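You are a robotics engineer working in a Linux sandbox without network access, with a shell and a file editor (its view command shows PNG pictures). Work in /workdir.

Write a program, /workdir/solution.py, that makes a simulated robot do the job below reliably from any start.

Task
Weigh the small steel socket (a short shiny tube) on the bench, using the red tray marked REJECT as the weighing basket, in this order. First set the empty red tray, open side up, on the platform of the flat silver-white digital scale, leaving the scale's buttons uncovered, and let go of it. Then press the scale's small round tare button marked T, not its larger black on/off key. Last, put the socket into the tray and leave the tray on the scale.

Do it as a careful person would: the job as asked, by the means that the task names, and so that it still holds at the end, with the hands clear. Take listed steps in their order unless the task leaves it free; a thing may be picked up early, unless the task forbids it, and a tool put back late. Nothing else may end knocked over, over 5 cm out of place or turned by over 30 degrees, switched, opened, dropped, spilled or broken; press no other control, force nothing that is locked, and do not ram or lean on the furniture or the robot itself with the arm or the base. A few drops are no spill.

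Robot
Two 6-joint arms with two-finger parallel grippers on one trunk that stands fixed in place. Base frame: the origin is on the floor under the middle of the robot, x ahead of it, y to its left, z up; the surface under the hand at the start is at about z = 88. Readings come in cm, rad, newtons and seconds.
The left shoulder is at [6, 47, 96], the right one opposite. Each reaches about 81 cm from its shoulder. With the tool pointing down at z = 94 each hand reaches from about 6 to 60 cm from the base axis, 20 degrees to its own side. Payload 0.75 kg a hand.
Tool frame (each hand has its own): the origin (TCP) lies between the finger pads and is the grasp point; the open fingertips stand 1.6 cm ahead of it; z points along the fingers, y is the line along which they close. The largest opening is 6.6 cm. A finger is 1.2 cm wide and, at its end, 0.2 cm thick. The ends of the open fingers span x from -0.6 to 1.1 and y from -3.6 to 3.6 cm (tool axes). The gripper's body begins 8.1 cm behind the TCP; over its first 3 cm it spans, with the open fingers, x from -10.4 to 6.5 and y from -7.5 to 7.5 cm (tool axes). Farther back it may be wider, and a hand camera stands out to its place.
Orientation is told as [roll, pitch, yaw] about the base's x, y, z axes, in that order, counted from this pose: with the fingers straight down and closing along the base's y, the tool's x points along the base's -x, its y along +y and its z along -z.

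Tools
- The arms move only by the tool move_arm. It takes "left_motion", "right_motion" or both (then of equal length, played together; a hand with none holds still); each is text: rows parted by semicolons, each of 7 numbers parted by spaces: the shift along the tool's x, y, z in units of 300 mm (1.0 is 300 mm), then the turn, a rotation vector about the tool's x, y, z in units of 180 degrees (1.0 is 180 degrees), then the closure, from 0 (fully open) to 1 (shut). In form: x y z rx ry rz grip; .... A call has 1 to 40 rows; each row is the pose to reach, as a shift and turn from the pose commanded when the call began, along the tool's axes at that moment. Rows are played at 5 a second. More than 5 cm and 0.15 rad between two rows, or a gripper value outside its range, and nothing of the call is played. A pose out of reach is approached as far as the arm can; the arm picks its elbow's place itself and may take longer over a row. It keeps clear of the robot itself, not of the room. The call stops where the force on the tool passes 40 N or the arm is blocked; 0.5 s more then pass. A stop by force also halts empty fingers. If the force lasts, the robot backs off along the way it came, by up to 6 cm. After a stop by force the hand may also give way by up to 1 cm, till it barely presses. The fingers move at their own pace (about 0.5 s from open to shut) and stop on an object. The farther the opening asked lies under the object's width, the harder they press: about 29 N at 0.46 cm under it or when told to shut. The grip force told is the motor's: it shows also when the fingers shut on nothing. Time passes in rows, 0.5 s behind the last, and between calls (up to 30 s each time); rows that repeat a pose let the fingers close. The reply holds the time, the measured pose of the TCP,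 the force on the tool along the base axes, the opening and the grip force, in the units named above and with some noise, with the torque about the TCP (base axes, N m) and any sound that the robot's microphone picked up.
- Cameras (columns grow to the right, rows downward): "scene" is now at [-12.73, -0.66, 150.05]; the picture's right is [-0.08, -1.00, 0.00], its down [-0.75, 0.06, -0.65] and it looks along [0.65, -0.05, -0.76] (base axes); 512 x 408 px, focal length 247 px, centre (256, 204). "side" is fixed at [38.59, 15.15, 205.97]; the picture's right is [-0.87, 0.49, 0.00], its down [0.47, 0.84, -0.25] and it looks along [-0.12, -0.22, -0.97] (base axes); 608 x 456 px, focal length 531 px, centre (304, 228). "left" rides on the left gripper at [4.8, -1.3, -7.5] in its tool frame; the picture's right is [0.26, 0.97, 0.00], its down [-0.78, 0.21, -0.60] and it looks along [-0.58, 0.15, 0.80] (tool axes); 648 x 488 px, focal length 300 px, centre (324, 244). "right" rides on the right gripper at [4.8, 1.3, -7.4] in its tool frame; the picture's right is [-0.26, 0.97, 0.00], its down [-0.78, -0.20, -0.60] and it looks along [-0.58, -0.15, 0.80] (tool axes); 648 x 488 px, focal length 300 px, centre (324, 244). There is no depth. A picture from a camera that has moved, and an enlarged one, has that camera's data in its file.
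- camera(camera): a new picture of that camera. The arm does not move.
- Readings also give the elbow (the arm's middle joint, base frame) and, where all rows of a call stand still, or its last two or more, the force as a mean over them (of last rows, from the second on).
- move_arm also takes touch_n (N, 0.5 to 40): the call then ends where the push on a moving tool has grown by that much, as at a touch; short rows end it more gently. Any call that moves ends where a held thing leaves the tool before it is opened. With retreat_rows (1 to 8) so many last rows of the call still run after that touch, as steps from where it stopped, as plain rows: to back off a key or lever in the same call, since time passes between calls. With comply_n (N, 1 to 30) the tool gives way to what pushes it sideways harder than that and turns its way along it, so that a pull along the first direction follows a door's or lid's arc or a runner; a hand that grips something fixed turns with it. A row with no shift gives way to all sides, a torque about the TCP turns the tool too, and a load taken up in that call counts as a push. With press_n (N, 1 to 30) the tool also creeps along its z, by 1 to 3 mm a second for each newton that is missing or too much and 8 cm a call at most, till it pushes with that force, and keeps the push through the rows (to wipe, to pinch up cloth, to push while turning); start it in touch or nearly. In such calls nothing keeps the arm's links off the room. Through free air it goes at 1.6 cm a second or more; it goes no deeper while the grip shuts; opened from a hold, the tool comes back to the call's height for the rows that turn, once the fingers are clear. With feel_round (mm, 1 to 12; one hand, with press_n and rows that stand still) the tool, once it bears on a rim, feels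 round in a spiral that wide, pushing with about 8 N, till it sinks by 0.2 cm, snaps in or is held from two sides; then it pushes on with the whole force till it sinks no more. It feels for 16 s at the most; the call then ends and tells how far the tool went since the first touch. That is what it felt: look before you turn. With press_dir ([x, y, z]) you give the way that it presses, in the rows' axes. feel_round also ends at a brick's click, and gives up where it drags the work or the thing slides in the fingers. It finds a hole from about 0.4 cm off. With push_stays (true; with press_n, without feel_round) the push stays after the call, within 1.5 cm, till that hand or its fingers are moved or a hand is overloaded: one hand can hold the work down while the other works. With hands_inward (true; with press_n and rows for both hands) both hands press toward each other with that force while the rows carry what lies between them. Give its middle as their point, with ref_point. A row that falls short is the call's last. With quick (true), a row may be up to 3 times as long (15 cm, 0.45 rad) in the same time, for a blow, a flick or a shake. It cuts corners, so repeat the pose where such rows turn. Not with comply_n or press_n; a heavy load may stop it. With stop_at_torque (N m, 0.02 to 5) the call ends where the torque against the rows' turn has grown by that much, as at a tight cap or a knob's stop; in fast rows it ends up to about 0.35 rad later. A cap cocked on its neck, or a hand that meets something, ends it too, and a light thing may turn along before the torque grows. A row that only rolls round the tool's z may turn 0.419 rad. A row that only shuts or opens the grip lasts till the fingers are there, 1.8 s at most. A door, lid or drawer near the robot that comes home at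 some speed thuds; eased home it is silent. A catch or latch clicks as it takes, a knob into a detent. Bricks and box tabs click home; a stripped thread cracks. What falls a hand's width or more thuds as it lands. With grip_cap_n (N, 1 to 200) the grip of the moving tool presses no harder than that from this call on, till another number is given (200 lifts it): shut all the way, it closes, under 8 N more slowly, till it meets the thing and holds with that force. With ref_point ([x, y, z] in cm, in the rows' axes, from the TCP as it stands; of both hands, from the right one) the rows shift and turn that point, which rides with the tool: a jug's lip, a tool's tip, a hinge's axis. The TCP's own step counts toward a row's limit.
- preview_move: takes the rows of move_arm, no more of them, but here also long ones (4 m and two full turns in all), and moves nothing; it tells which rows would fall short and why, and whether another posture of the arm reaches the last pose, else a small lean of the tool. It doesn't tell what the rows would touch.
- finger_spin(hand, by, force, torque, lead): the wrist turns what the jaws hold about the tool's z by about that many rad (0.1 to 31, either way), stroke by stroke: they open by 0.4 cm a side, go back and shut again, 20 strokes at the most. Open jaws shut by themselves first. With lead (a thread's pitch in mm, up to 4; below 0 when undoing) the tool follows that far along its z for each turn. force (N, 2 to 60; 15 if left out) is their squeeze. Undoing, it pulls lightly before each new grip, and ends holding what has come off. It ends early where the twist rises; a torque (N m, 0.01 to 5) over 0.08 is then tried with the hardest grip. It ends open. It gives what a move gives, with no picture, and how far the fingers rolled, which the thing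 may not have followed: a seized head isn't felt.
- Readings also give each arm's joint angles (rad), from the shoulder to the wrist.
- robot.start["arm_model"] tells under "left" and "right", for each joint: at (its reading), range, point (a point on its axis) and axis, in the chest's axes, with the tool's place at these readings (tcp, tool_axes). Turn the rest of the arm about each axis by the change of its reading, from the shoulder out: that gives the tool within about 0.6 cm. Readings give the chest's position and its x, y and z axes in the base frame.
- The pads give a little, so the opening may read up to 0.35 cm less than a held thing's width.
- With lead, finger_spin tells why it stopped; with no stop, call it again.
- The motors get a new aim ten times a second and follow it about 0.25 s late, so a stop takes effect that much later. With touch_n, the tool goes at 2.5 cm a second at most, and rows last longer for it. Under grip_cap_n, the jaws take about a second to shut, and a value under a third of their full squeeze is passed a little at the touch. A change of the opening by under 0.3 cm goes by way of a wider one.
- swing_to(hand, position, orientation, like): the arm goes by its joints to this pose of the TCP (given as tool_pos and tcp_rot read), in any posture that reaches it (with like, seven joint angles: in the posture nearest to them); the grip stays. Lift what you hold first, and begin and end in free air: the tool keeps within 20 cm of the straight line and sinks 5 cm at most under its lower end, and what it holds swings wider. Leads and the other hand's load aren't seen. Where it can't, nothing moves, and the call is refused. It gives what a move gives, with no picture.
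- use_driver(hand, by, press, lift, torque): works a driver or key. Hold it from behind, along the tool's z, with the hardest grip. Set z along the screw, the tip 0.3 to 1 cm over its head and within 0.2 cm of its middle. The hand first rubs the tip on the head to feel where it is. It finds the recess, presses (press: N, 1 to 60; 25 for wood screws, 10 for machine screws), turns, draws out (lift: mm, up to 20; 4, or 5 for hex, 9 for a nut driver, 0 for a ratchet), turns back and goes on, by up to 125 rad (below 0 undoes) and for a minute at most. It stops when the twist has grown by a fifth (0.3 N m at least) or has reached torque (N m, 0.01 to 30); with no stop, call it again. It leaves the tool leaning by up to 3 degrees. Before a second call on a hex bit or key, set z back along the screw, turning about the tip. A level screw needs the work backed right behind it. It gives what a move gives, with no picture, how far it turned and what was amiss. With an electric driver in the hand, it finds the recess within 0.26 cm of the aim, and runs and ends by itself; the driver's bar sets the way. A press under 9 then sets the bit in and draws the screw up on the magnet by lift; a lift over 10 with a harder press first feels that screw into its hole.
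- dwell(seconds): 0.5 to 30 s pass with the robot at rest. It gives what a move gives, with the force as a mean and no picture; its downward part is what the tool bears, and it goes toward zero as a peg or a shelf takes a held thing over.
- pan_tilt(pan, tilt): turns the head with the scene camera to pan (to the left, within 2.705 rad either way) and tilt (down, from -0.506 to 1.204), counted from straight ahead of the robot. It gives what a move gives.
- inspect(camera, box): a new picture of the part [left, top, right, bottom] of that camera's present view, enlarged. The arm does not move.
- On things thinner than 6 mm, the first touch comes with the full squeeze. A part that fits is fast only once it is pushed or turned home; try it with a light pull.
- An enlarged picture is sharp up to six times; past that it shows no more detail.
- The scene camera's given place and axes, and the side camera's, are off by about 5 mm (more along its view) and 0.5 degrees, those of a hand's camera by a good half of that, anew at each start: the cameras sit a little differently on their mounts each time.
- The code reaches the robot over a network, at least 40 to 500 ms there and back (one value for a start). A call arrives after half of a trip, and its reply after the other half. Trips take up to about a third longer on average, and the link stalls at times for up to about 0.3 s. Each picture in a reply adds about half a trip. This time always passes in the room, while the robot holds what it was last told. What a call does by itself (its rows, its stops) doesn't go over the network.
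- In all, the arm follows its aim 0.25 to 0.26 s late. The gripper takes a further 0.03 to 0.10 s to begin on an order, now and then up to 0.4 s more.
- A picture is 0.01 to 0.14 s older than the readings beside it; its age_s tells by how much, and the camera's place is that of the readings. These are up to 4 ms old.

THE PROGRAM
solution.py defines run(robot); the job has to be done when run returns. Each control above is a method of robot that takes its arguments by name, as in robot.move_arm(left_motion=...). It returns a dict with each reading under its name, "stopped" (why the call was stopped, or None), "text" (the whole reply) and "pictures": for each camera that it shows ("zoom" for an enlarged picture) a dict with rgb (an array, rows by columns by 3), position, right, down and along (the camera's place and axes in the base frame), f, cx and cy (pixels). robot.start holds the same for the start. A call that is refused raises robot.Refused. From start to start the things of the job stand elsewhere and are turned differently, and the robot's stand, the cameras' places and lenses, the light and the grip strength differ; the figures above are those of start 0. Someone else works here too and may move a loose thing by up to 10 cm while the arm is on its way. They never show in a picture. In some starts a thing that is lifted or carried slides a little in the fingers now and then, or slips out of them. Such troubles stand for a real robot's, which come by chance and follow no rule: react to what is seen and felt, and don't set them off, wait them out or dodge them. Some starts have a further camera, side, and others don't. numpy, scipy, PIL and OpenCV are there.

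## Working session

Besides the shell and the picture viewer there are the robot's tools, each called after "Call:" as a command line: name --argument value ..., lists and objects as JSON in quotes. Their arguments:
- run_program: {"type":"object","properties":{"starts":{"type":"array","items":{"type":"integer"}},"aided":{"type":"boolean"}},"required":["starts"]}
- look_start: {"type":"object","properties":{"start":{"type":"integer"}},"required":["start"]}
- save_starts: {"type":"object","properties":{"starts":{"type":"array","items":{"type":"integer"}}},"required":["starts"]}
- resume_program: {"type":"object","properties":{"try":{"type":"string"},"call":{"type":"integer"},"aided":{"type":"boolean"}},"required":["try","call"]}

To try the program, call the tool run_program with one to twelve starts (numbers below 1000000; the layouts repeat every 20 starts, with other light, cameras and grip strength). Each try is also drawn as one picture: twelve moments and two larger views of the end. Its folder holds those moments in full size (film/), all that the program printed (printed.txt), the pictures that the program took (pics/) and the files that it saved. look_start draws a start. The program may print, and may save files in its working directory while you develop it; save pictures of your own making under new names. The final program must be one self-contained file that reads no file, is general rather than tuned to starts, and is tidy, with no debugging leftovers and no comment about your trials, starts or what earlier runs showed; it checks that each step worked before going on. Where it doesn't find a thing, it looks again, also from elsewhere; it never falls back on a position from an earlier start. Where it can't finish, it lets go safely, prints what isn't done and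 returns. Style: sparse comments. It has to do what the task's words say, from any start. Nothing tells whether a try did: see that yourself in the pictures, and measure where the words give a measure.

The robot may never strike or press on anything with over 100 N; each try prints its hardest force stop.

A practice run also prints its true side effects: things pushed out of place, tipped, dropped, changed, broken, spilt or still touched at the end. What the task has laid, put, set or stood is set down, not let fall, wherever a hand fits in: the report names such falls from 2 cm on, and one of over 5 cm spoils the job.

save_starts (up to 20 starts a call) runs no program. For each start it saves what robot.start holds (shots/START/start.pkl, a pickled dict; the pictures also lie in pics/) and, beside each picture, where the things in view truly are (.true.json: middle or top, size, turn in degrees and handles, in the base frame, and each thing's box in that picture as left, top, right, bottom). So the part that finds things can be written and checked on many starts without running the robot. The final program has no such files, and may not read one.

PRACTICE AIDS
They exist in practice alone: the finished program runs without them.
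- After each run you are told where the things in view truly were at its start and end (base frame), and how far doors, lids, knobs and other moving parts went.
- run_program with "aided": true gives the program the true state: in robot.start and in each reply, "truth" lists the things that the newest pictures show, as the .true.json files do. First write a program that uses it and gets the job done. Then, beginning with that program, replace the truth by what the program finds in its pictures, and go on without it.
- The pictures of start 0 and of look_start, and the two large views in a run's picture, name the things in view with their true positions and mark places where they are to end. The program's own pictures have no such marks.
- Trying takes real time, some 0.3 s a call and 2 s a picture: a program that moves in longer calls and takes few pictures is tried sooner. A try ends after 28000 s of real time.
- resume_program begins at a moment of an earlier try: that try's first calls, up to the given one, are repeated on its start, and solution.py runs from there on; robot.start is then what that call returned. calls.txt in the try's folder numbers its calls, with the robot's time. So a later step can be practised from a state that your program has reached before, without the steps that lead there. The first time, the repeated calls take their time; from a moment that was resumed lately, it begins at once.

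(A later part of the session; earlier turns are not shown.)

```bash
cd /workdir && cat src/f_job.py
```

```text
# ---- The job. ----

def foot_corners(tray):
    return tray.to_base(ground_grid((0, 0), (TRAY_FOOT_HALF,) * 2, 2 * TRAY_FOOT_HALF, -TRAY_HEIGHT)).reshape(-1, 3)


def well_placed(tray, scale, slack):
    """Whether the tray stands flat on the platform with both buttons free."""
    buttons = scale.to_base([[BUTTON_ROW, side * BUTTON_GAP / 2, 0] for side in (-1, 1)])
    free = box_distance(tray.to_local(buttons), TRAY_HALF, TRAY_CORNER).min()
    off = scale.to_local(tray.pos) - TRAY_PLACE
    note("placed? off", off, "free", free, "yaw", np.degrees(tray.yaw - scale.yaw), "tilt", np.degrees(tray.tilt))
    return free > 1.5 - slack and np.all(np.abs(off) < np.add([1.6, 1.6, 0.9], slack)) and tray.tilt < 0.035


def socket_grasp(socket, heading, above=0.0):
    rot = turn(pitch=-0.2, yaw=heading) @ DOWN
    pads = socket.middle + (0.35 if socket.lying else -1.0) * UP
    return Pose(pads - rot @ [0.25, 0, 0.6] + above * UP, rot)


def best_heading(hand, socket, others):
    """The heading within reach at which the open fingers keep farthest from other things."""
    def merit(heading):
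        room = box_distance(others @ turn(yaw=heading), np.array([1.0, 4.0]), 0.5).min(initial=2.5)
        strain = max(0.0, 2.0 - hand.spare_reach(socket_grasp(socket, heading)))
        awkward = 3 * abs(np.sin(heading - socket.yaw)) if socket.lying else abs(heading + 0.3 * hand.sign)
        return room - 0.4 * awkward - 3 * strain

    middle = -0.65 * hand.sign
    turns = socket.yaw + np.array([0, np.pi / 2]) if socket.lying else np.radians(np.arange(0, 180, 10))
    return max(middle + wrap(turns - middle, np.pi), key=merit)


class Job:
    def __init__(self, robot):
        self.rig = Rig(robot)
        self.left, self.right = self.rig.left, self.rig.right
        self.tray = self.scale = None
        self.placed = self.tared = self.loaded = False
        self.socket_near = self.right.home.pos
        self.socket_held_at = None

    def to_do(self):
        steps = ("set the tray on the scale", "press the tare button", "put the socket into the tray")
        return [step for step, done in zip(steps, (self.placed, self.tared, self.loaded)) if not done]

    def work(self):
        """Look with the hands clear, do the first step that is not done, and look again."""
        self.park()
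        self.rig.turn_head(*HEAD_VIEWS[0])
        self.left.look()
        self.right.look()
        self.find_tray()
        self.rig.trim_scene(self.tray)
        tries = Counter()

        def attempt(step):
            tries[step] += 1
            if tries[step] > MOST_TRIES:
                raise Failure(f"{step} failed {MOST_TRIES} times")
            return tries[step]

        while True:
            self.park()
            self.find_tray()
            self.find_scale()
            self.placed = well_placed(self.tray, self.scale, 0.3 if self.placed else 0.0)
            if not self.placed:
                self.tared = self.tared and self.loaded
                attempt("placing the tray")
                self.place_tray()
            elif not self.tared:
                self.tared = self.press_tare(force=min(7.5 + 1.5 * attempt("pressing the tare button"), 16))
            else:
                socket = self.find_socket()
                self.loaded = self.support(socket.middle) > SCALE_TOP
                if self.loaded:
                    return self.park()
                attempt("moving the socket")
                self.load_socket(socket)

    def park(self):
        for hand in (self.left, self.right):
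            hand.park()

    def stop_safely(self):
        for hand in (self.left, self.right):
            try:
                self.let_go(hand)
                hand.park()
            except (Failure, self.rig.robot.Refused) as reason:
                print(f"The {hand.side} hand could not be drawn back: {reason}.")

    def let_go(self, hand):
        """Lower whatever the hand holds till it rests, open, and lift the hand off."""
        if hand.holds(*SOCKET_HOLD) and self.socket_held_at is not None:
            self.lower_socket(hand)
            hand.set_opening(hand.read("opening") + 2)
        elif hand.holds(*TRAY_HOLD):
            self.lower_tray()
            hand.set_opening(FULL_OPENING)
        elif hand.holds(TRAY_HOLD[0], FULL_OPENING):
            hand.set_opening(FULL_OPENING)
        hand.rise_to(TRAVEL_Z - 1)

    def support(self, place):
        """The height of what lies under a place."""
        if box_distance(self.tray.to_local(place), TRAY_HALF, TRAY_CORNER) < 0:
            return SCALE_TOP + TRAY_FLOOR
        return SCALE_TOP if box_distance(self.scale.to_local(place), SCALE_HALF, 1.5) < 0 else BENCH_Z

    def views(self):
        """Whole pictures of the bench: as the head stands, then from other angles."""
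        yield self.rig.scene()
        for pan, tilt in HEAD_VIEWS[1:] + HEAD_VIEWS[:1]:
            self.rig.turn_head(pan, tilt)
            yield self.rig.wide

    # -- The tray and the scale --

    def see_tray(self, guess):
        tray = fit_tray(self.rig.scene(guess.pos - 2 * UP, TRAY_HALF + 6), guess)
        note("tray", tray and (tray.pos.round(2), np.degrees(rotvec(tray.rot)).round(1)), DEBUG.get("sides"))
        return tray

    def find_tray(self):
        for view in self.views():
            guess = spot_tray(view)
            tray = guess and self.see_tray(guess)
            if tray:
                self.tray = tray
                return
        raise Failure("the red tray was not found")

    def find_scale(self):
        for view in self.views():
            for place in ([self.scale.pos] if self.scale else []) + spot_scale(view):
                scale = fit_scale(self.rig.scene(place, 19), place)
                if scale:
                    note("scale", scale.pos, np.degrees(scale.yaw), DEBUG["gap"], np.array(DEBUG["sizes"]))
                    self.scale = scale
                    return
            # A tray that is out of place may hide the buttons.
            if self.scale and not well_placed(self.tray, self.scale, 0.0):
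                return
        raise Failure("the scale was not found")

    def place_tray(self):
        if self.grasp_tray():
            self.carry_tray()
        self.let_go(self.left)

    def grasp_tray(self):
        """Take the middle of the left wall, with the wrist leaning back to gain reach."""
        hand = self.left

        def grasp(tray, above=0.0):
            return Pose(tray.to_base([0, TRAY_WALL_AT, above - 1.3]), tray.rot @ turn(pitch=-0.5) @ DOWN)

        def in_place():
            now = self.see_tray(self.tray)
            return now is not None and np.linalg.norm(now.pos - self.tray.pos) < 1.5

        hand.grip = 0.0
        hand.travel(grasp(self.tray, 8.5))
        wall = self.tray
        for above in (5.0, 0.0):
            wall = fit_wall(hand.look(), wall) if in_place() else None
            note("wall", wall is not None, DEBUG.get("change"), DEBUG.get("fits"))
            if wall is None:
                return False
            hand.reach(grasp(wall, above), **({} if above else {"touch_n": 10}))
        if hand.pose.pos[2] > grasp(wall, 1.2).pos[2] or not in_place():
            return False
        hand.set_opening(0)
        return hand.holds(*TRAY_HOLD)

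    def steer_tray(self, goal, step):
        """Move the held tray towards a pose and see where it got; False if it is no longer held."""
        hand, tray = self.left, self.tray
        aim = Pose(goal.to_base(tray.to_local(hand.aim.pos)), goal.rot @ tray.rot.T @ hand.aim.rot)
        if hand.spare_reach(aim) < 0.3:
            note("OUT OF REACH", aim.pos)
            return False
        before = hand.pose
        hand.move(aim, step, rest=2)
        after = hand.pose
        expected = Pose(after.to_base(before.to_local(tray.pos)), after.rot @ before.rot.T @ tray.rot)
        self.tray = self.see_tray(expected) or expected
        return hand.holds(*TRAY_HOLD)

    def carry_tray(self):
        self.tray = self.see_tray(self.tray) or self.tray
        height = SCALE_TOP + TRAY_HEIGHT + 2.0
        level = turn(yaw=wrap(self.scale.yaw, np.pi / 2))

        # Held by one wall the tray droops, so it is lifted with its free side raised.
        lifted = Pose(at_height(self.tray.pos - [1.0, 0, 0], height + 1.5), turn(roll=-0.08, yaw=self.tray.yaw))
        if not self.steer_tray(lifted, 0.8):
            return
        if abs(self.tray.to_local(self.left.pose.pos)[0]) > 6 or self.tray.tilt > 0.35:
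            return

        way = [TRAY_ENTRY, TRAY_PLACE] if self.scale.to_local(self.tray.pos)[1] > TRAY_ENTRY[1] + 2 else [TRAY_PLACE]
        for point in way:
            stop = Pose(at_height(self.scale.to_base(point), height), level)
            for _ in range(4):
                sags = foot_corners(self.tray)[:, 2].min() < SCALE_TOP + 1.0
                raised = Pose(at_height(self.tray.pos, height + 0.5), turn(yaw=self.tray.yaw))
                if not (self.steer_tray(raised, 0.8) if sags else self.steer_tray(stop, 1.2)):
                    return
                if np.linalg.norm((self.tray.pos - stop.pos)[:2]) < 3:
                    break
            else:
                return

        self.scale = fit_scale(self.rig.scene(self.scale.pos, 19), self.scale.pos) or self.scale
        goal = Pose(self.scale.to_base(TRAY_PLACE), level)
        for _ in range(4):
            if not self.steer_tray(goal.shifted(0.9 * UP), 0.6):
                return
            if np.abs(foot_corners(self.tray) - foot_corners(goal))[:, :2].max() < 0.6:
                break
        self.steer_tray(goal.shifted(-0.25 * UP), 0.4)

    def lower_tray(self):
        for _ in range(3):
            over_scale = box_distance(self.scale.to_local(self.tray.pos), SCALE_HALF, 0) < TRAY_FOOT_HALF
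            under = SCALE_TOP if over_scale else BENCH_Z
            gaps = foot_corners(self.tray)[:, 2] - under
            note("gaps", gaps)
            rest = Pose(at_height(self.tray.pos, under + TRAY_HEIGHT - 0.25), turn(yaw=self.tray.yaw))
            if (gaps.mean() < 0.35 and gaps.max() < 0.8) or not self.steer_tray(rest, 0.4):
                return

    # -- The tare button --

    def press_tare(self, force):
        """Press with the shut fingertips, leaning away from the tray; True if the button clicked."""
        hand = self.right
        rot = self.scale.rot @ turn(pitch=-0.35) @ DOWN

        def over(button, back, above=0.0):
            return Pose(button - rot @ [0.55, 0, FINGER_CORNER[2] + back] + above * UP, rot)

        button = tare_button(self.scale)
        hand.grip = 1.0
        hand.travel(over(button, 9))
        for half, back, above in ((7, 4.5, 0), (2.5, 0.8, 1.0), (2.5, 0, 1.0)):
            seen = sight_tare(hand.look(button, half), button)
            note("tare", seen, DEBUG.get("button"))
            if seen is None or np.linalg.norm(seen - tare_button(self.scale)) > 5:
                hand.move(over(button, 9), step=2.0)
                return False
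            button = seen
            hand.reach(over(button, back, above))
        hand.reach(over(button, 0, -1.2), step=0.3, touch_n=force)
        clicked = "click" in self.rig.heard
        hand.move(over(button, 9), step=2.0)
        return clicked

    # -- The socket --

    def nearer_hand(self, place):
        return self.left if place[1] > 0 else self.right

    def look_from_above(self, place, half):
        hand = self.nearer_hand(place)
        (self.left if hand is self.right else self.right).park()
        hand.grip = 0.0
        hand.travel(Pose(place + [-7, 0, 20], turn(pitch=-0.2) @ DOWN))
        return hand.look(place + SOCKET_RADIUS * UP, half)

    def find_socket(self):
        """Search the tray and the bench, from the head and then from above with a hand."""
        floor = at_height(self.tray.pos, SCALE_TOP + TRAY_FLOOR)
        places = [np.array([x, y, BENCH_Z]) for x in (30, 50) for y in range(-60, 61, 20)]
        places.sort(key=lambda place: np.linalg.norm((place - self.socket_near)[:2]))
        for look in (self.rig.scene, self.look_from_above):
            picture = look(floor, TRAY_HALF)
            for stance in ("upright", "lying"):
                for socket in match_sockets(picture, floor, TRAY_HALF, stance):
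                    note("in tray?", socket, lies_in_tray(picture, socket, self.tray), DEBUG["red"])
                    if lies_in_tray(picture, socket, self.tray):
                        return socket
            pictures = {}
            for stance, (number, place) in itertools.product(("upright", "lying"), enumerate(places)):
                pictures[number] = pictures.get(number) or look(place, 12)
                for socket in match_sockets(pictures[number], place, 11, stance):
                    note("on bench?", socket, self.support(socket.middle), stands_free(pictures[number], socket), DEBUG["free"])
                    if self.support(socket.middle) == BENCH_Z and stands_free(pictures[number], socket):
                        return socket
        raise Failure("the socket was not found")

    def load_socket(self, socket):
        hand = self.nearer_hand(socket.middle)
        self.park()
        self.socket_near = socket.middle
        if self.grasp_socket(hand, socket):
            self.socket_held_at = hand.pose.pos[2] - BENCH_Z
            self.loaded = self.carry_socket(hand)
            self.socket_near = hand.pose.pos
        self.let_go(hand)
        self.socket_held_at = None

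    def grasp_socket(self, hand, socket):
        """Close in step by step, going on only while the hand's camera sees the socket where it was."""
        def sight(half, stances, sizes):
            picture = hand.look(socket.middle, half + 1.5)
            for stance in stances:
                for match in match_sockets(picture, socket.foot, half, stance, sizes):
                    note("sight", match, match.ranged(picture))
                    return match.ranged(picture)
            note("NO SIGHT", DEBUG["matches"][:2])
            return None

        others = neighbours(self.rig.scene(socket.middle, 10), socket, self.scale, self.tray)
        hand.grip = 1 - 4.6 / FULL_OPENING
        hand.travel(socket_grasp(socket, best_heading(hand, socket, others), 9))
        socket = sight(5.5, ("upright", "inverted", "lying"), (0.87, 0.93, 1.0, 1.07, 1.15))
        if socket is None:
            return False
        heading = best_heading(hand, socket, others)
        note("heading", np.degrees(heading))
        for above in (4.5, 2.5, 0.0):
            hand.reach(socket_grasp(socket, heading, above), **({} if above else {"step": 0.5, "touch_n": 8}))
            socket = sight(2.5, [socket.stance], (0.93, 1.0, 1.07))
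            if socket is None:
                return False
        for _ in range(3):
            goal = socket_grasp(socket, heading)
            miss = (goal.pos - hand.pose.pos) @ goal.rot
            note("miss", miss)
            if np.all(np.abs(miss) < [0.4, 0.5, 0.5]):
                break
            hand.reach(Pose(hand.pose.pos + goal.rot @ np.clip(miss, -1.0, [1.0, 1.0, 0.7]), goal.rot), rest=2)
            socket = sight(2.0, [socket.stance], (0.93, 1.0, 1.07))
            if socket is None:
                return False
        hand.set_opening(0)
        return hand.holds(*SOCKET_HOLD)

    def carry_socket(self, hand):
        """Bring the socket over the rim to just above the tray's floor; False if it is lost on the way."""
        rest = SCALE_TOP + TRAY_FLOOR + self.socket_held_at
        height = rest + TRAY_HEIGHT + 1.5

        def go(goal):
            for _ in range(3):
                arrived = hand.move(goal, step=1.8)
                if arrived or not hand.holds(*SOCKET_HOLD):
                    return hand.holds(*SOCKET_HOLD)
            raise Failure("the way of the socket is blocked")

        def over_tray():
            away = at_height(self.tray.pos - hand.shoulder, 0)
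            spot = self.tray.pos - 3.5 * away / np.linalg.norm(away)
            return Pose(at_height(spot, height), turn(pitch=-0.2, yaw=np.arctan2(away[1], away[0])) @ DOWN)

        if not (go(Pose(at_height(hand.aim.pos, height), hand.aim.rot)) and go(over_tray())):
            return False
        self.tray = self.see_tray(self.tray) or self.tray
        return go(over_tray().shifted((rest + 2.0 - height) * UP))

    def lower_socket(self, hand):
        """Go down till the socket rests. A touch far too high is the joints' friction, and is passed."""
        rest = self.support(hand.pose.pos) + self.socket_held_at
        for _ in range(3):
            hand.move(Pose(at_height(hand.aim.pos, rest - 0.7), hand.aim.rot), step=0.3, touch_n=5)
            note("set down at", hand.pose.pos[2] - rest)
            if hand.pose.pos[2] < rest + 1.0:
                return
            hand.move(hand.aim.shifted(-0.6 * UP))


def run(robot):
    job = Job(robot)
    try:
        job.work()
    except (Failure, robot.Refused) as reason:
        job.stop_safely()
        print(f"Stopped: {reason}. Not done: {', '.join(job.to_do()) or 'the last check'}.")
    else:
        print("Done: the tray is on the scale, the scale was tared and the socket is in the tray.")
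```

```bash
cd /workdir && cat src/e_rig.py src/a_base.py
```

```text
# ---- The robot. ----

def mount_offset(picture, tool, opening):
    """How far a hand's camera sits from its given place, in tool axes, by the open fingers' tips."""
    value = cv2.GaussianBlur(picture.rgb.max(-1), (0, 0), 0.7)
    pixels = np.moveaxis(np.indices(value.shape)[::-1], 0, -1)
    corners = np.array([FINGER_CORNER * [1, side, 1] + [0, side * opening / 2, 0] for side in (-1, 1)])
    tips = []
    for corner in corners:
        middle = picture.project(tool.to_base(corner))
        outward = picture.project(tool.to_base(corner + [0.1, -0.07 * np.sign(corner[1]), 0])) - middle
        window = np.linalg.norm(pixels - middle, axis=-1) < 0.11 * picture.focal
        dark, light = np.percentile(value[window], [3, 70])
        finger = pixels[largest_patch(window & (value < dark + 0.4 * (light - dark)))]
        if light < 2 * dark or len(finger) < 30:
            return None
        tips.append(finger[np.argsort(finger @ outward)[-3:]].mean(0))
    eye, rays = tool.to_local(picture.camera.pos), picture.rays(tips) @ tool.rot
    fit = least_squares(lambda t: np.cross(corners - eye - t, rays).ravel(), np.zeros(3))
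    DEBUG.update(mount=(fit.x.round(2), np.abs(fit.fun).max().round(3)))
    return fit.x if np.abs(fit.fun).max() < 0.08 and np.abs(fit.x).max() < 1 else None


class Hand:
    def __init__(self, rig, side):
        self.rig, self.side = rig, side
        self.sign = 1 if side == "left" else -1
        self.aim, self.grip = self.pose, 0.0
        self.home = Pose(np.array([26.0, self.sign * 54.0, BENCH_Z + 25]), DOWN)
        self.mount = None
        model = rig.reading["arm_model"][side]
        shoulder, elbow, wrist = (np.array(model["point"][k]) for k in (1, 3, 5))
        self.shoulder = shoulder + rig.reading["chest position"]
        self.length = np.linalg.norm(elbow - shoulder) + np.linalg.norm(wrist - elbow)
        self.tool_length = np.linalg.norm(wrist - model["tcp"])

    def read(self, name):
        return self.rig.reading[f"{self.side}_{name}"]

    @property
    def pose(self):
        return Pose(np.array(self.read("tool_pos")), turn(*self.read("tcp_rot")) @ DOWN)

    def holds(self, least, most):
        return self.grip == 1 and least < self.read("opening") < most

    def spare_reach(self, pose):
        return self.length - np.linalg.norm(pose.to_base([0, 0, -self.tool_length]) - self.shoulder)

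    def move(self, goal, step=3.5, rest=0, **options):
        """Go straight to a commanded pose; False if the move was stopped."""
        shift, swing = self.aim.to_local(goal.pos), rotvec(self.aim.rot.T @ goal.rot)
        count = int(np.ceil(max(np.linalg.norm(shift) / step, np.linalg.norm(swing) / 0.09, 1)))
        parts = np.arange(1, count + 1) / count
        if count > 3 and not options:
            parts = np.arange(1, count + 3) / (count + 2)
            parts -= 0.6 * np.sin(2 * np.pi * parts) / (2 * np.pi) * min(1, 4 / count + 0.2)
        if len(parts) + rest > 40:
            halfway = Pose(self.aim.to_base(shift / 2), self.aim.rot @ Rotation.from_rotvec(swing / 2).as_matrix())
            return self.move(halfway, step, **options) and self.move(goal, step, rest, **options)
        rows = [np.r_[shift * t / 30, swing * t / np.pi, self.grip] for t in np.r_[parts, np.ones(rest)]]
        motion = "; ".join(" ".join(f"{value:.5f}" for value in row) for row in rows)
        reply = self.rig.act("move_arm", **{f"{self.side}_motion": motion}, **options)
        note(self.side, "to", goal.pos, "lag", self.pose.pos - goal.pos, "F", self.read("ft_force"), "open", self.read("opening"), reply["stopped"] and reply["stopped"][:110], reply.get("heard"))
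        self.aim = self.pose if reply["stopped"] else goal
        return not reply["stopped"]

    def reach(self, goal, step=2.0, **options):
        """Like move, but allowing for how far the soft arm trails its command."""
        lag = np.clip(self.pose.pos - self.aim.pos, -0.8, 0.8)
        return self.move(goal.shifted(-lag), step, **options)

    def rise_to(self, z):
        if self.aim.pos[2] < z - 1:
            self.move(Pose(at_height(self.aim.pos, z), self.aim.rot), step=2.0)

    def set_opening(self, opening):
        self.grip = float(np.clip(1 - opening / FULL_OPENING, 0, 1))
        self.move(self.aim, rest=3)

    def travel(self, goal):
        """Go to a pose by way of a safe height."""
        if self.spare_reach(goal) < 0.5:
            raise Failure(f"the {self.side} hand cannot reach {np.round(goal.pos)}")
        for _ in range(3):
            if np.linalg.norm((self.aim.pos - goal.pos)[:2]) > 4:
                self.rise_to(TRAVEL_Z)
                if goal.pos[2] < TRAVEL_Z - 0.5 and not self.move(Pose(at_height(goal.pos, TRAVEL_Z), goal.rot)):
                    continue
            if self.move(goal):
                return
        raise Failure(f"the way of the {self.side} hand is blocked")

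    def park(self):
        if np.linalg.norm(self.aim.pos - self.home.pos) > 1:
            self.travel(self.home)

    def look(self, close_to=None, half=0):
        """A picture of this hand's camera, enlarged round a point if one is given."""
        picture = self.rig.picture(self.side)
        if self.mount is None and self.read("opening") > FULL_OPENING - 0.2:
            self.mount = mount_offset(picture, self.pose, self.read("opening"))
            note("mount", self.mount, DEBUG.get("mount"))
        if close_to is not None:
            picture = self.rig.enlarged(self.side, picture, close_to, half)
        if self.mount is not None:
            picture.camera = picture.camera.shifted(self.pose.rot @ self.mount)
        return picture


class Rig:
    def __init__(self, robot):
        self.robot, self.reading = robot, dict(robot.start)
        self.left, self.right = Hand(self, "left"), Hand(self, "right")
        self.wide, self.heard = None, ""
        self.trim = np.zeros(6)

    def act(self, name, **arguments):
        reply = getattr(self.robot, name)(**arguments)
        self.reading.update(reply)
        self.heard = str(reply.get("heard") or "")
        return reply

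    def picture(self, camera):
        return Picture(self.robot.camera(camera=camera)["pictures"][camera])

    def enlarged(self, camera, whole, middle, half):
        corners = whole.project(ground_grid(middle, (half, half), 2 * half, middle[2])).reshape(-1, 2)
        size = np.array(whole.gray.shape[::-1])
        low = np.clip(corners.min(0), 0, size - 40)
        high = np.clip(corners.max(0), low + 40, size)
        reply = self.robot.inspect(camera=camera, box=[int(value) for value in (*low, *high)])
        return Picture(reply["pictures"]["zoom"])

    def turn_head(self, pan, tilt):
        self.act("pan_tilt", pan=pan, tilt=tilt)
        self.trim = np.zeros(6)
        self.scene()

    def scene(self, close_to=None, half=0):
        """A picture of the scene camera, enlarged round a point if one is given."""
        if close_to is None:
            picture = self.wide = self.picture("scene")
        else:
            picture = self.enlarged("scene", self.wide, close_to, half)
        picture.camera = picture.camera.nudged(self.trim)
        return picture

    def trim_scene(self, tray):
        """Take out the scene camera's errors of height and lean by a tray that stands on the bench."""
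        lean = np.cross(tray.rot[:, 2], UP)
        eye = self.wide.camera.pos
        lift = BENCH_Z + TRAY_HEIGHT - (tray.pos + np.cross(lean, tray.pos - eye))[2]
        if np.linalg.norm(lean) < 0.035 and abs(lift) < 3.5:
            self.trim += np.r_[0, 0, lift, lean]
            note("trim", self.trim[2], np.degrees(self.trim[3:]))
"""Weigh a socket: set the red tray on the scale, press tare, put the socket into the tray."""
import itertools
from collections import Counter
from dataclasses import dataclass, replace

import cv2
import numpy as np
from scipy import ndimage
from scipy.optimize import least_squares, minimize
from scipy.spatial.transform import Rotation

# Lengths are in cm, angles in rad.
BENCH_Z = 88.0

TRAY_HALF, TRAY_FOOT_HALF, TRAY_HEIGHT, TRAY_CORNER = 12.95, 12.4, 5.0, 1.8
TRAY_RIM, TRAY_FLOOR, TRAY_WALL_AT = 0.75, 0.4, 12.3

SCALE_HALF = np.array([14.5, 12.0])
SCALE_TOP = BENCH_Z + 1.8
BUTTON_ROW, BUTTON_GAP = -11.1, 15.6
TARE_RADIUS, TARE_TOP = 0.9, SCALE_TOP + 0.3

SOCKET_RADIUS, SOCKET_LENGTH = 0.92, 2.8
SOCKET_HOLES = {"upright": (6, 1.32), "inverted": (4, 0.97)}  # corners, width across the flats
SOCKET_MIDDLE = {"upright": SOCKET_LENGTH, "inverted": SOCKET_LENGTH, "lying": SOCKET_RADIUS}

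FULL_OPENING = 6.6
FINGER_CORNER = np.array([0.85, 0.08, 1.6])
TRAY_HOLD, SOCKET_HOLD = (0.12, 1.2), (1.2, 3.2)  # openings that tell a hold

# The tray goes a little behind the platform's middle, off the buttons, and towards the hand that holds it.
TRAY_PLACE = np.array([3.9, 2.8, TRAY_HEIGHT])
TRAY_ENTRY = np.array([2.3, 20.0, TRAY_HEIGHT])
TRAVEL_Z = BENCH_Z + 17
HEAD_VIEWS = [(0.0, 0.9), (0.35, 0.85), (-0.35, 0.85), (0.0, 1.05)]
MOST_TRIES = 8

DOWN = np.diag([-1.0, 1.0, -1.0])
UP = np.array([0.0, 0.0, 1.0])


class Failure(Exception):
    pass


def turn(roll=0.0, pitch=0.0, yaw=0.0):
    return Rotation.from_euler("xyz", [roll, pitch, yaw]).as_matrix()


def rotvec(matrix):
    return Rotation.from_matrix(matrix).as_rotvec()


def wrap(angle, period):
    return (angle + period / 2) % period - period / 2


def at_height(point, z):
    return np.array([point[0], point[1], z])


def circle(count):
    angles = np.arange(count) * 2 * np.pi / count
    return np.stack([np.cos(angles), np.sin(angles), np.zeros(count)], -1)


def box_distance(points, half, corner):
    """Signed distance of points (x, y) from a rounded rectangle about the origin."""
    q = np.abs(points[..., :2]) - (half - corner)
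    return np.linalg.norm(np.maximum(q, 0), axis=-1) + np.minimum(q.max(-1), 0) - corner


@dataclass
class Pose:
    pos: np.ndarray
    rot: np.ndarray

    def to_base(self, points):
        return self.pos + np.asarray(points, float) @ self.rot.T

    def to_local(self, points):
        return (np.asarray(points, float) - self.pos) @ self.rot

    def shifted(self, shift):
        return Pose(self.pos + shift, self.rot)

    def nudged(self, change):
        return Pose(self.pos + change[:3], Rotation.from_rotvec(change[3:]).as_matrix() @ self.rot)

    @property
    def yaw(self):
        return np.arctan2(self.rot[1, 0], self.rot[0, 0])

    @property
    def tilt(self):
        return np.arccos(np.clip(abs(self.rot[2, 2]), 0, 1))


class Picture:
    def __init__(self, data):
        self.rgb = np.asarray(data["rgb"], np.float32)
        self.gray = self.rgb.mean(-1)
        axes = np.stack([data["right"], data["down"], data["along"]], -1)
        self.camera = Pose(np.array(data["position"], float), Rotation.from_matrix(axes).as_matrix())
        self.focal = data["f"]
        self.centre = np.array([data["cx"], data["cy"]]) - 0.5

    def project(self, points):
        local = self.camera.to_local(points)
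        return self.centre + self.focal * local[..., :2] / np.maximum(local[..., 2:], 1e-3)

    def rays(self, pixels):
        flat = (np.asarray(pixels, float) - self.centre) / self.focal
        return np.concatenate([flat, np.ones_like(flat[..., :1])], -1) @ self.camera.rot.T

    def on_level(self, pixels, z):
        rays = self.rays(pixels)
        return self.camera.pos + rays * (z - self.camera.pos[2]) / rays[..., 2:]

    def on_plane(self, pixels, pose, z=0.0):
        """Where the pixels' rays meet the plane at local height z of a pose, in its axes."""
        eye, rays = pose.to_local(self.camera.pos), self.rays(pixels) @ pose.rot
        return eye + rays * (z - eye[2]) / rays[..., 2:]

    def sample(self, channel, points):
        pixels = self.project(points)
        return ndimage.map_coordinates(channel, [pixels[..., 1], pixels[..., 0]], order=1, cval=np.nan)

    def edges(self, channel, points, normals, reach, blur):
        """Pixel and height of the channel's largest step up along each normal."""
        steps = np.arange(-reach, reach + 1e-6, blur / 3)
        lines = points[:, None] + steps[:, None] * normals[:, None]
        rise = ndimage.gaussian_filter1d(self.sample(channel, lines), 3, order=1, mode="nearest")
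        rise = np.nan_to_num(rise) * 3 * np.sqrt(2 * np.pi)
        best = (rise * (1 - 0.3 * (steps / reach) ** 2)).argmax(1)
        rows = np.arange(len(points))
        return self.project(lines[rows, best]), rise[rows, best]

    def red(self):
        """The pixels that are nearly as red as the red things in the picture, whatever its colour cast."""
        r, g, b = np.moveaxis(cv2.GaussianBlur(self.rgb, (0, 0), 0.8), -1, 0)
        redness = r / (r + g + b + 20)
        reddish = (redness > 0.39) & (g - b < 0.25 * (r - b)) & (r > 70)
        return reddish & (redness > np.median(redness[reddish]) - 0.06) if reddish.any() else reddish


def ground_grid(centre, half, step, z):
    x = np.arange(-half[0], half[0] + 1e-6, step) + centre[0]
    y = np.arange(-half[1], half[1] + 1e-6, step) + centre[1]
    return np.stack(np.broadcast_arrays(x[:, None], y[None, :], z), -1)


def robust_fit(residuals, count, scale):
    return least_squares(residuals, np.zeros(count), loss="cauchy", f_scale=scale).x
```

```bash
cd /workdir && cat src/d2_socket.py src/d1_round.py
```

```text
# ---- Seeing the socket. It mirrors what is round it, so it is known by its edges. ----

@dataclass
class Socket:
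    """Its middle is that of its top while it stands and that of its axis when it lies."""
    middle: np.ndarray
    stance: str
    yaw: float
    size: float = 1.0
    score: float = 0.0

    @property
    def lying(self):
        return self.stance == "lying"

    @property
    def foot(self):
        return self.middle - SOCKET_MIDDLE[self.stance] * UP

    def edges(self, eye):
        """Short pieces of the edges that show from a place, as seen on the level of the middle."""
        rot = turn(yaw=self.yaw)
        if self.lying:
            sight = (eye - self.middle) @ rot
            ring = circle(18)[:, [2, 0, 1]] * SOCKET_RADIUS
            end = np.array([np.copysign(SOCKET_LENGTH / 2, sight[0]), 0, 0])
            side = np.cross(end, sight) * SOCKET_RADIUS / np.linalg.norm(np.cross(end, sight))
            lines = [np.r_[ring, ring[:1]] + end, np.roll(ring, 4 - np.argmax(ring @ sight), 0)[:9] - end]
            lines += [np.linspace(-end, end, 15) + sign * side for sign in (-1, 1)]
        else:
            count, flats = SOCKET_HOLES[self.stance]
            ring, corners = circle(36) * (SOCKET_RADIUS - 0.02), circle(count) * flats / 2 / np.cos(np.pi / count)
            lines = [np.r_[ring, ring[:1]]]
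            lines += [np.linspace(corners[k - 1], corners[k], 36 // count + 3)[1:-1] for k in range(count)]
        pieces = np.vstack([np.stack([line[:-1], line[1:]], 1) for line in lines])
        rays = self.middle + self.size * pieces @ rot.T - eye
        return eye + rays * (self.middle[2] - eye[2]) / rays[..., 2:]

    def ranged(self, picture):
        """The same socket at the distance that its size tells, which a tilted camera does not spoil."""
        eye, size = picture.camera.pos, np.clip(self.size, 0.95, 1.05) if self.lying else self.size
        return replace(self, middle=eye + (self.middle - eye) / size, size=1.0)


def edge_field(picture, grid):
    """Each edge's direction as a doubled angle, scaled so that faint and strong edges count alike."""
    view = np.log(picture.sample(picture.gray, grid) + 10)
    slope = ndimage.gaussian_filter(view, 0.9, order=(1, 0)) + 1j * ndimage.gaussian_filter(view, 0.9, order=(0, 1))
    seen = np.isfinite(slope)
    slope = np.where(seen, slope, 0)
    grain = 0.005 + (4 * np.percentile(np.abs(slope[seen]), 40) if seen.any() else 0)
    return (-slope ** 2 / (2 * ndimage.gaussian_filter(np.abs(slope) ** 2, 1.5) + grain ** 2)).astype(np.complex64)


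def lone_clusters(field, step):
    """How much denser the edges are within a socket's size of each cell than round it."""
    busy = cv2.resize(np.abs(field), None, fx=0.25, fy=0.25, interpolation=cv2.INTER_AREA)
    reach = np.linalg.norm(ground_grid((0, 0), (3.2, 3.2), 4 * step, 0), axis=-1)
    core, ring = reach < 1.3, (reach > 2.1) & (reach < 3.2)
    return cv2.resize(cv2.filter2D(busy, -1, core / core.sum() - ring / ring.sum()), field.shape[::-1])


def match_sockets(picture, foot, half, stance, sizes=(1.0,)):
    """The good matches of a socket in a given stance round a point of its support, the best first."""
    step, eye, lying = 0.05, picture.camera.pos, stance == "lying"
    near = foot + SOCKET_MIDDLE[stance] * UP
    grid = ground_grid(near, (half + 3, half + 3), step, near[2])
    field = edge_field(picture, grid)
    bonus = lone_clusters(field, step) * lying

    def cell(points):
        return (points - grid[0, 0])[..., :2] / step

    def marks(socket):
        pieces = socket.edges(eye)
        along = (pieces[:, 1] - pieces[:, 0]) @ [1, 1j, 0]
        return cell(pieces.mean(1)), np.conj(along / np.abs(along)) ** 2 / len(along)

    def coarse(shape):
        cells, weights = marks(shape)
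        cells = np.round(cells - cell(near)).astype(int)
        kernel = np.zeros(2 * np.abs(cells).max(0) + 1, np.complex64)
        np.add.at(kernel, tuple((cells + np.abs(cells).max(0)).T), weights)
        return cv2.filter2D(soft.real, -1, kernel.real) - cv2.filter2D(soft.imag, -1, kernel.imag)

    def fine(socket):
        cells, weights = marks(socket)
        return ((ndimage.map_coordinates(field, cells.T, order=1) @ weights).real
                + ndimage.map_coordinates(bonus, cell(socket.middle)[:, None], order=1)[0])

    period = 180 if lying else 360 // SOCKET_HOLES[stance][0]
    shapes = [Socket(near, stance, yaw, size) for yaw in np.radians(np.arange(0, period, 12)) for size in sizes]
    soft = ndimage.gaussian_filter(field, 2 if lying else 0.8)
    scores = np.array([coarse(shape) for shape in shapes]) + 0.6 * bonus
    within = np.abs(grid - near).max(-1) <= half
    found = []
    for middle in peaks(np.where(within, scores.max(0), 0), grid, 1.2, 6, 0.1):
        row, col = np.round(cell(middle)).astype(int)
        shape = shapes[scores[:, row, col].argmax()]

        def changed(change):
            return Socket(middle + [*change[:2], 0], stance, shape.yaw + change[2], shape.size + change[3] / 2)

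        fit = minimize(lambda change: -fine(changed(change)), np.zeros(4), method="Nelder-Mead",
                       options={"initial_simplex": 0.06 * np.eye(5, 4, -1), "xatol": 0.004, "fatol": 0.002})
        found.append(replace(changed(fit.x), score=-fit.fun))
    DEBUG.update(matches=sorted(found, key=lambda socket: -socket.score))
    good = [s for s in found if s.score > 0.42 and 0.87 * min(sizes) < s.size < 1.13 * max(sizes)]
    return sorted(good, key=lambda socket: -socket.score)


def clutter(picture, grid):
    """Which points of a grid at the bench's height do not show bare bench."""
    view = np.stack([picture.sample(picture.rgb[..., k], grid) for k in range(3)], -1)
    seen = np.isfinite(view).all(-1)
    view = np.log(cv2.GaussianBlur(np.nan_to_num(view), (0, 0), 1) + 10)
    light, tint = view.mean(-1), view[..., 0] - view[..., 2]
    plain = seen & (np.abs(tint) < 0.3)
    if not plain.any():
        return seen
    return seen & ((light < np.percentile(light[plain], 60) - 0.6) | (np.abs(tint - np.median(tint[plain])) > 0.15))


def stands_free(picture, socket):
    """Whether bare bench shows round most of a socket."""
    grid = ground_grid(socket.middle, (9, 9), 0.15, BENCH_Z)
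    reach = np.linalg.norm(grid - picture.on_level(picture.project(socket.foot + SOCKET_RADIUS * UP), BENCH_Z), axis=-1)
    ring = (reach > 2.6) & (reach < 3.8)
    view = np.log(np.nan_to_num(picture.sample(picture.gray, grid)) + 10)
    sharp = ndimage.gaussian_gradient_magnitude(view, 0.8) > 0.06
    DEBUG.update(free=(sharp | clutter(picture, grid))[ring].mean())
    return (sharp | clutter(picture, grid))[ring].mean() < (0.3 if socket.lying else 0.55)


def lies_in_tray(picture, socket, tray):
    """Whether a match is something other than red plastic on the part of the tray's floor that shows."""
    patch = socket.middle + np.vstack([circle(12) * radius for radius in (0.2, 0.4, 0.6, 0.8)])
    in_view = box_distance(picture.on_plane(picture.project(socket.middle), tray), TRAY_HALF, TRAY_CORNER) < -1
    on_floor = box_distance(tray.to_local(socket.middle), TRAY_FOOT_HALF, TRAY_CORNER) < 0
    DEBUG.update(red=picture.sample(picture.red().astype(np.float32), patch).mean())
    return in_view and on_floor and picture.sample(picture.red().astype(np.float32), patch).mean() < 0.8


def neighbours(picture, socket, scale, tray):
    """Where other things stand round a socket on the bench, counted from its middle."""
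    grid = ground_grid(socket.middle, (8, 8), 0.2, BENCH_Z)
    axis = picture.on_level(picture.project(np.linspace(socket.foot, socket.middle, 8)), BENCH_Z)
    own = np.linalg.norm(grid[..., None, :] - axis, axis=-1).min(-1) < (2.4 if socket.lying else 1.8)
    taken = ndimage.binary_opening(clutter(picture, grid) & ~own, iterations=2)
    taken |= box_distance(scale.to_local(grid), SCALE_HALF, 1.5) < 0
    taken |= box_distance(tray.to_local(grid), TRAY_HALF, TRAY_CORNER) < 0.5
    return grid[taken] - socket.middle


def fit_circle(picture, middle, radius):
    """Middle and mean radius of a dark round spot on an assumed level, or None."""
    spokes, logs = circle(72), np.log(picture.rgb[..., 0] + 10)
    sight = middle - picture.camera.pos
    across = np.arctan2(sight[1], sight[0]) + np.pi / 2
    radii = np.full(len(spokes), radius)

    def waves(points):
        angle = np.arctan2(points[:, 1], points[:, 0]) - across
        return np.stack([np.cos(k * angle - phase) for k in (0, 1, 2) for phase in (0, np.pi / 2)], -1)

    for reach in (0.4, 0.3, 0.2, 0.15):
        pixels, rise = picture.edges(logs, middle + radii[:, None] * spokes, spokes, reach * radius, 0.04 * radius)
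        rim = picture.on_level(pixels[rise > 0.04], middle[2]) - middle
        if len(rim) < 40:
            return None
        basis, lengths = waves(rim), np.linalg.norm(rim, axis=1) - radius
        terms = robust_fit(lambda t: np.r_[basis @ t - lengths, 0.1 * t], 6, 0.04 * radius)
        roughness = np.percentile(np.abs(basis @ terms - lengths), 70) / radius
        middle = middle + turn(yaw=across) @ [terms[2], terms[3], 0]
        terms[2:4] = 0
        radii = radius + waves(spokes) @ terms
    DEBUG.update(button=(middle, radius + terms[0] + terms[4], roughness * 100))
    return (middle, radius + terms[0] + terms[4]) if roughness < 0.04 else None


def sight_tare(picture, near):
    """The top of the tare button in a hand's picture. Its size tells the distance, even if the camera is tilted."""
    eye = picture.camera.pos
    spots = [picture.on_level(pixel, TARE_TOP) for pixel, size in dark_discs(picture, near, 6) if size < 2.25]
    for spot in sorted(spots, key=lambda s: np.linalg.norm(s - near)) + [at_height(near, TARE_TOP)]:
        middle, radius = fit_circle(picture, spot, TARE_RADIUS) or (None, 0)
        if abs(radius / TARE_RADIUS - 1) < 0.2:
            return eye + (middle - eye) * TARE_RADIUS / radius + 0.15 * UP
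    return None
```

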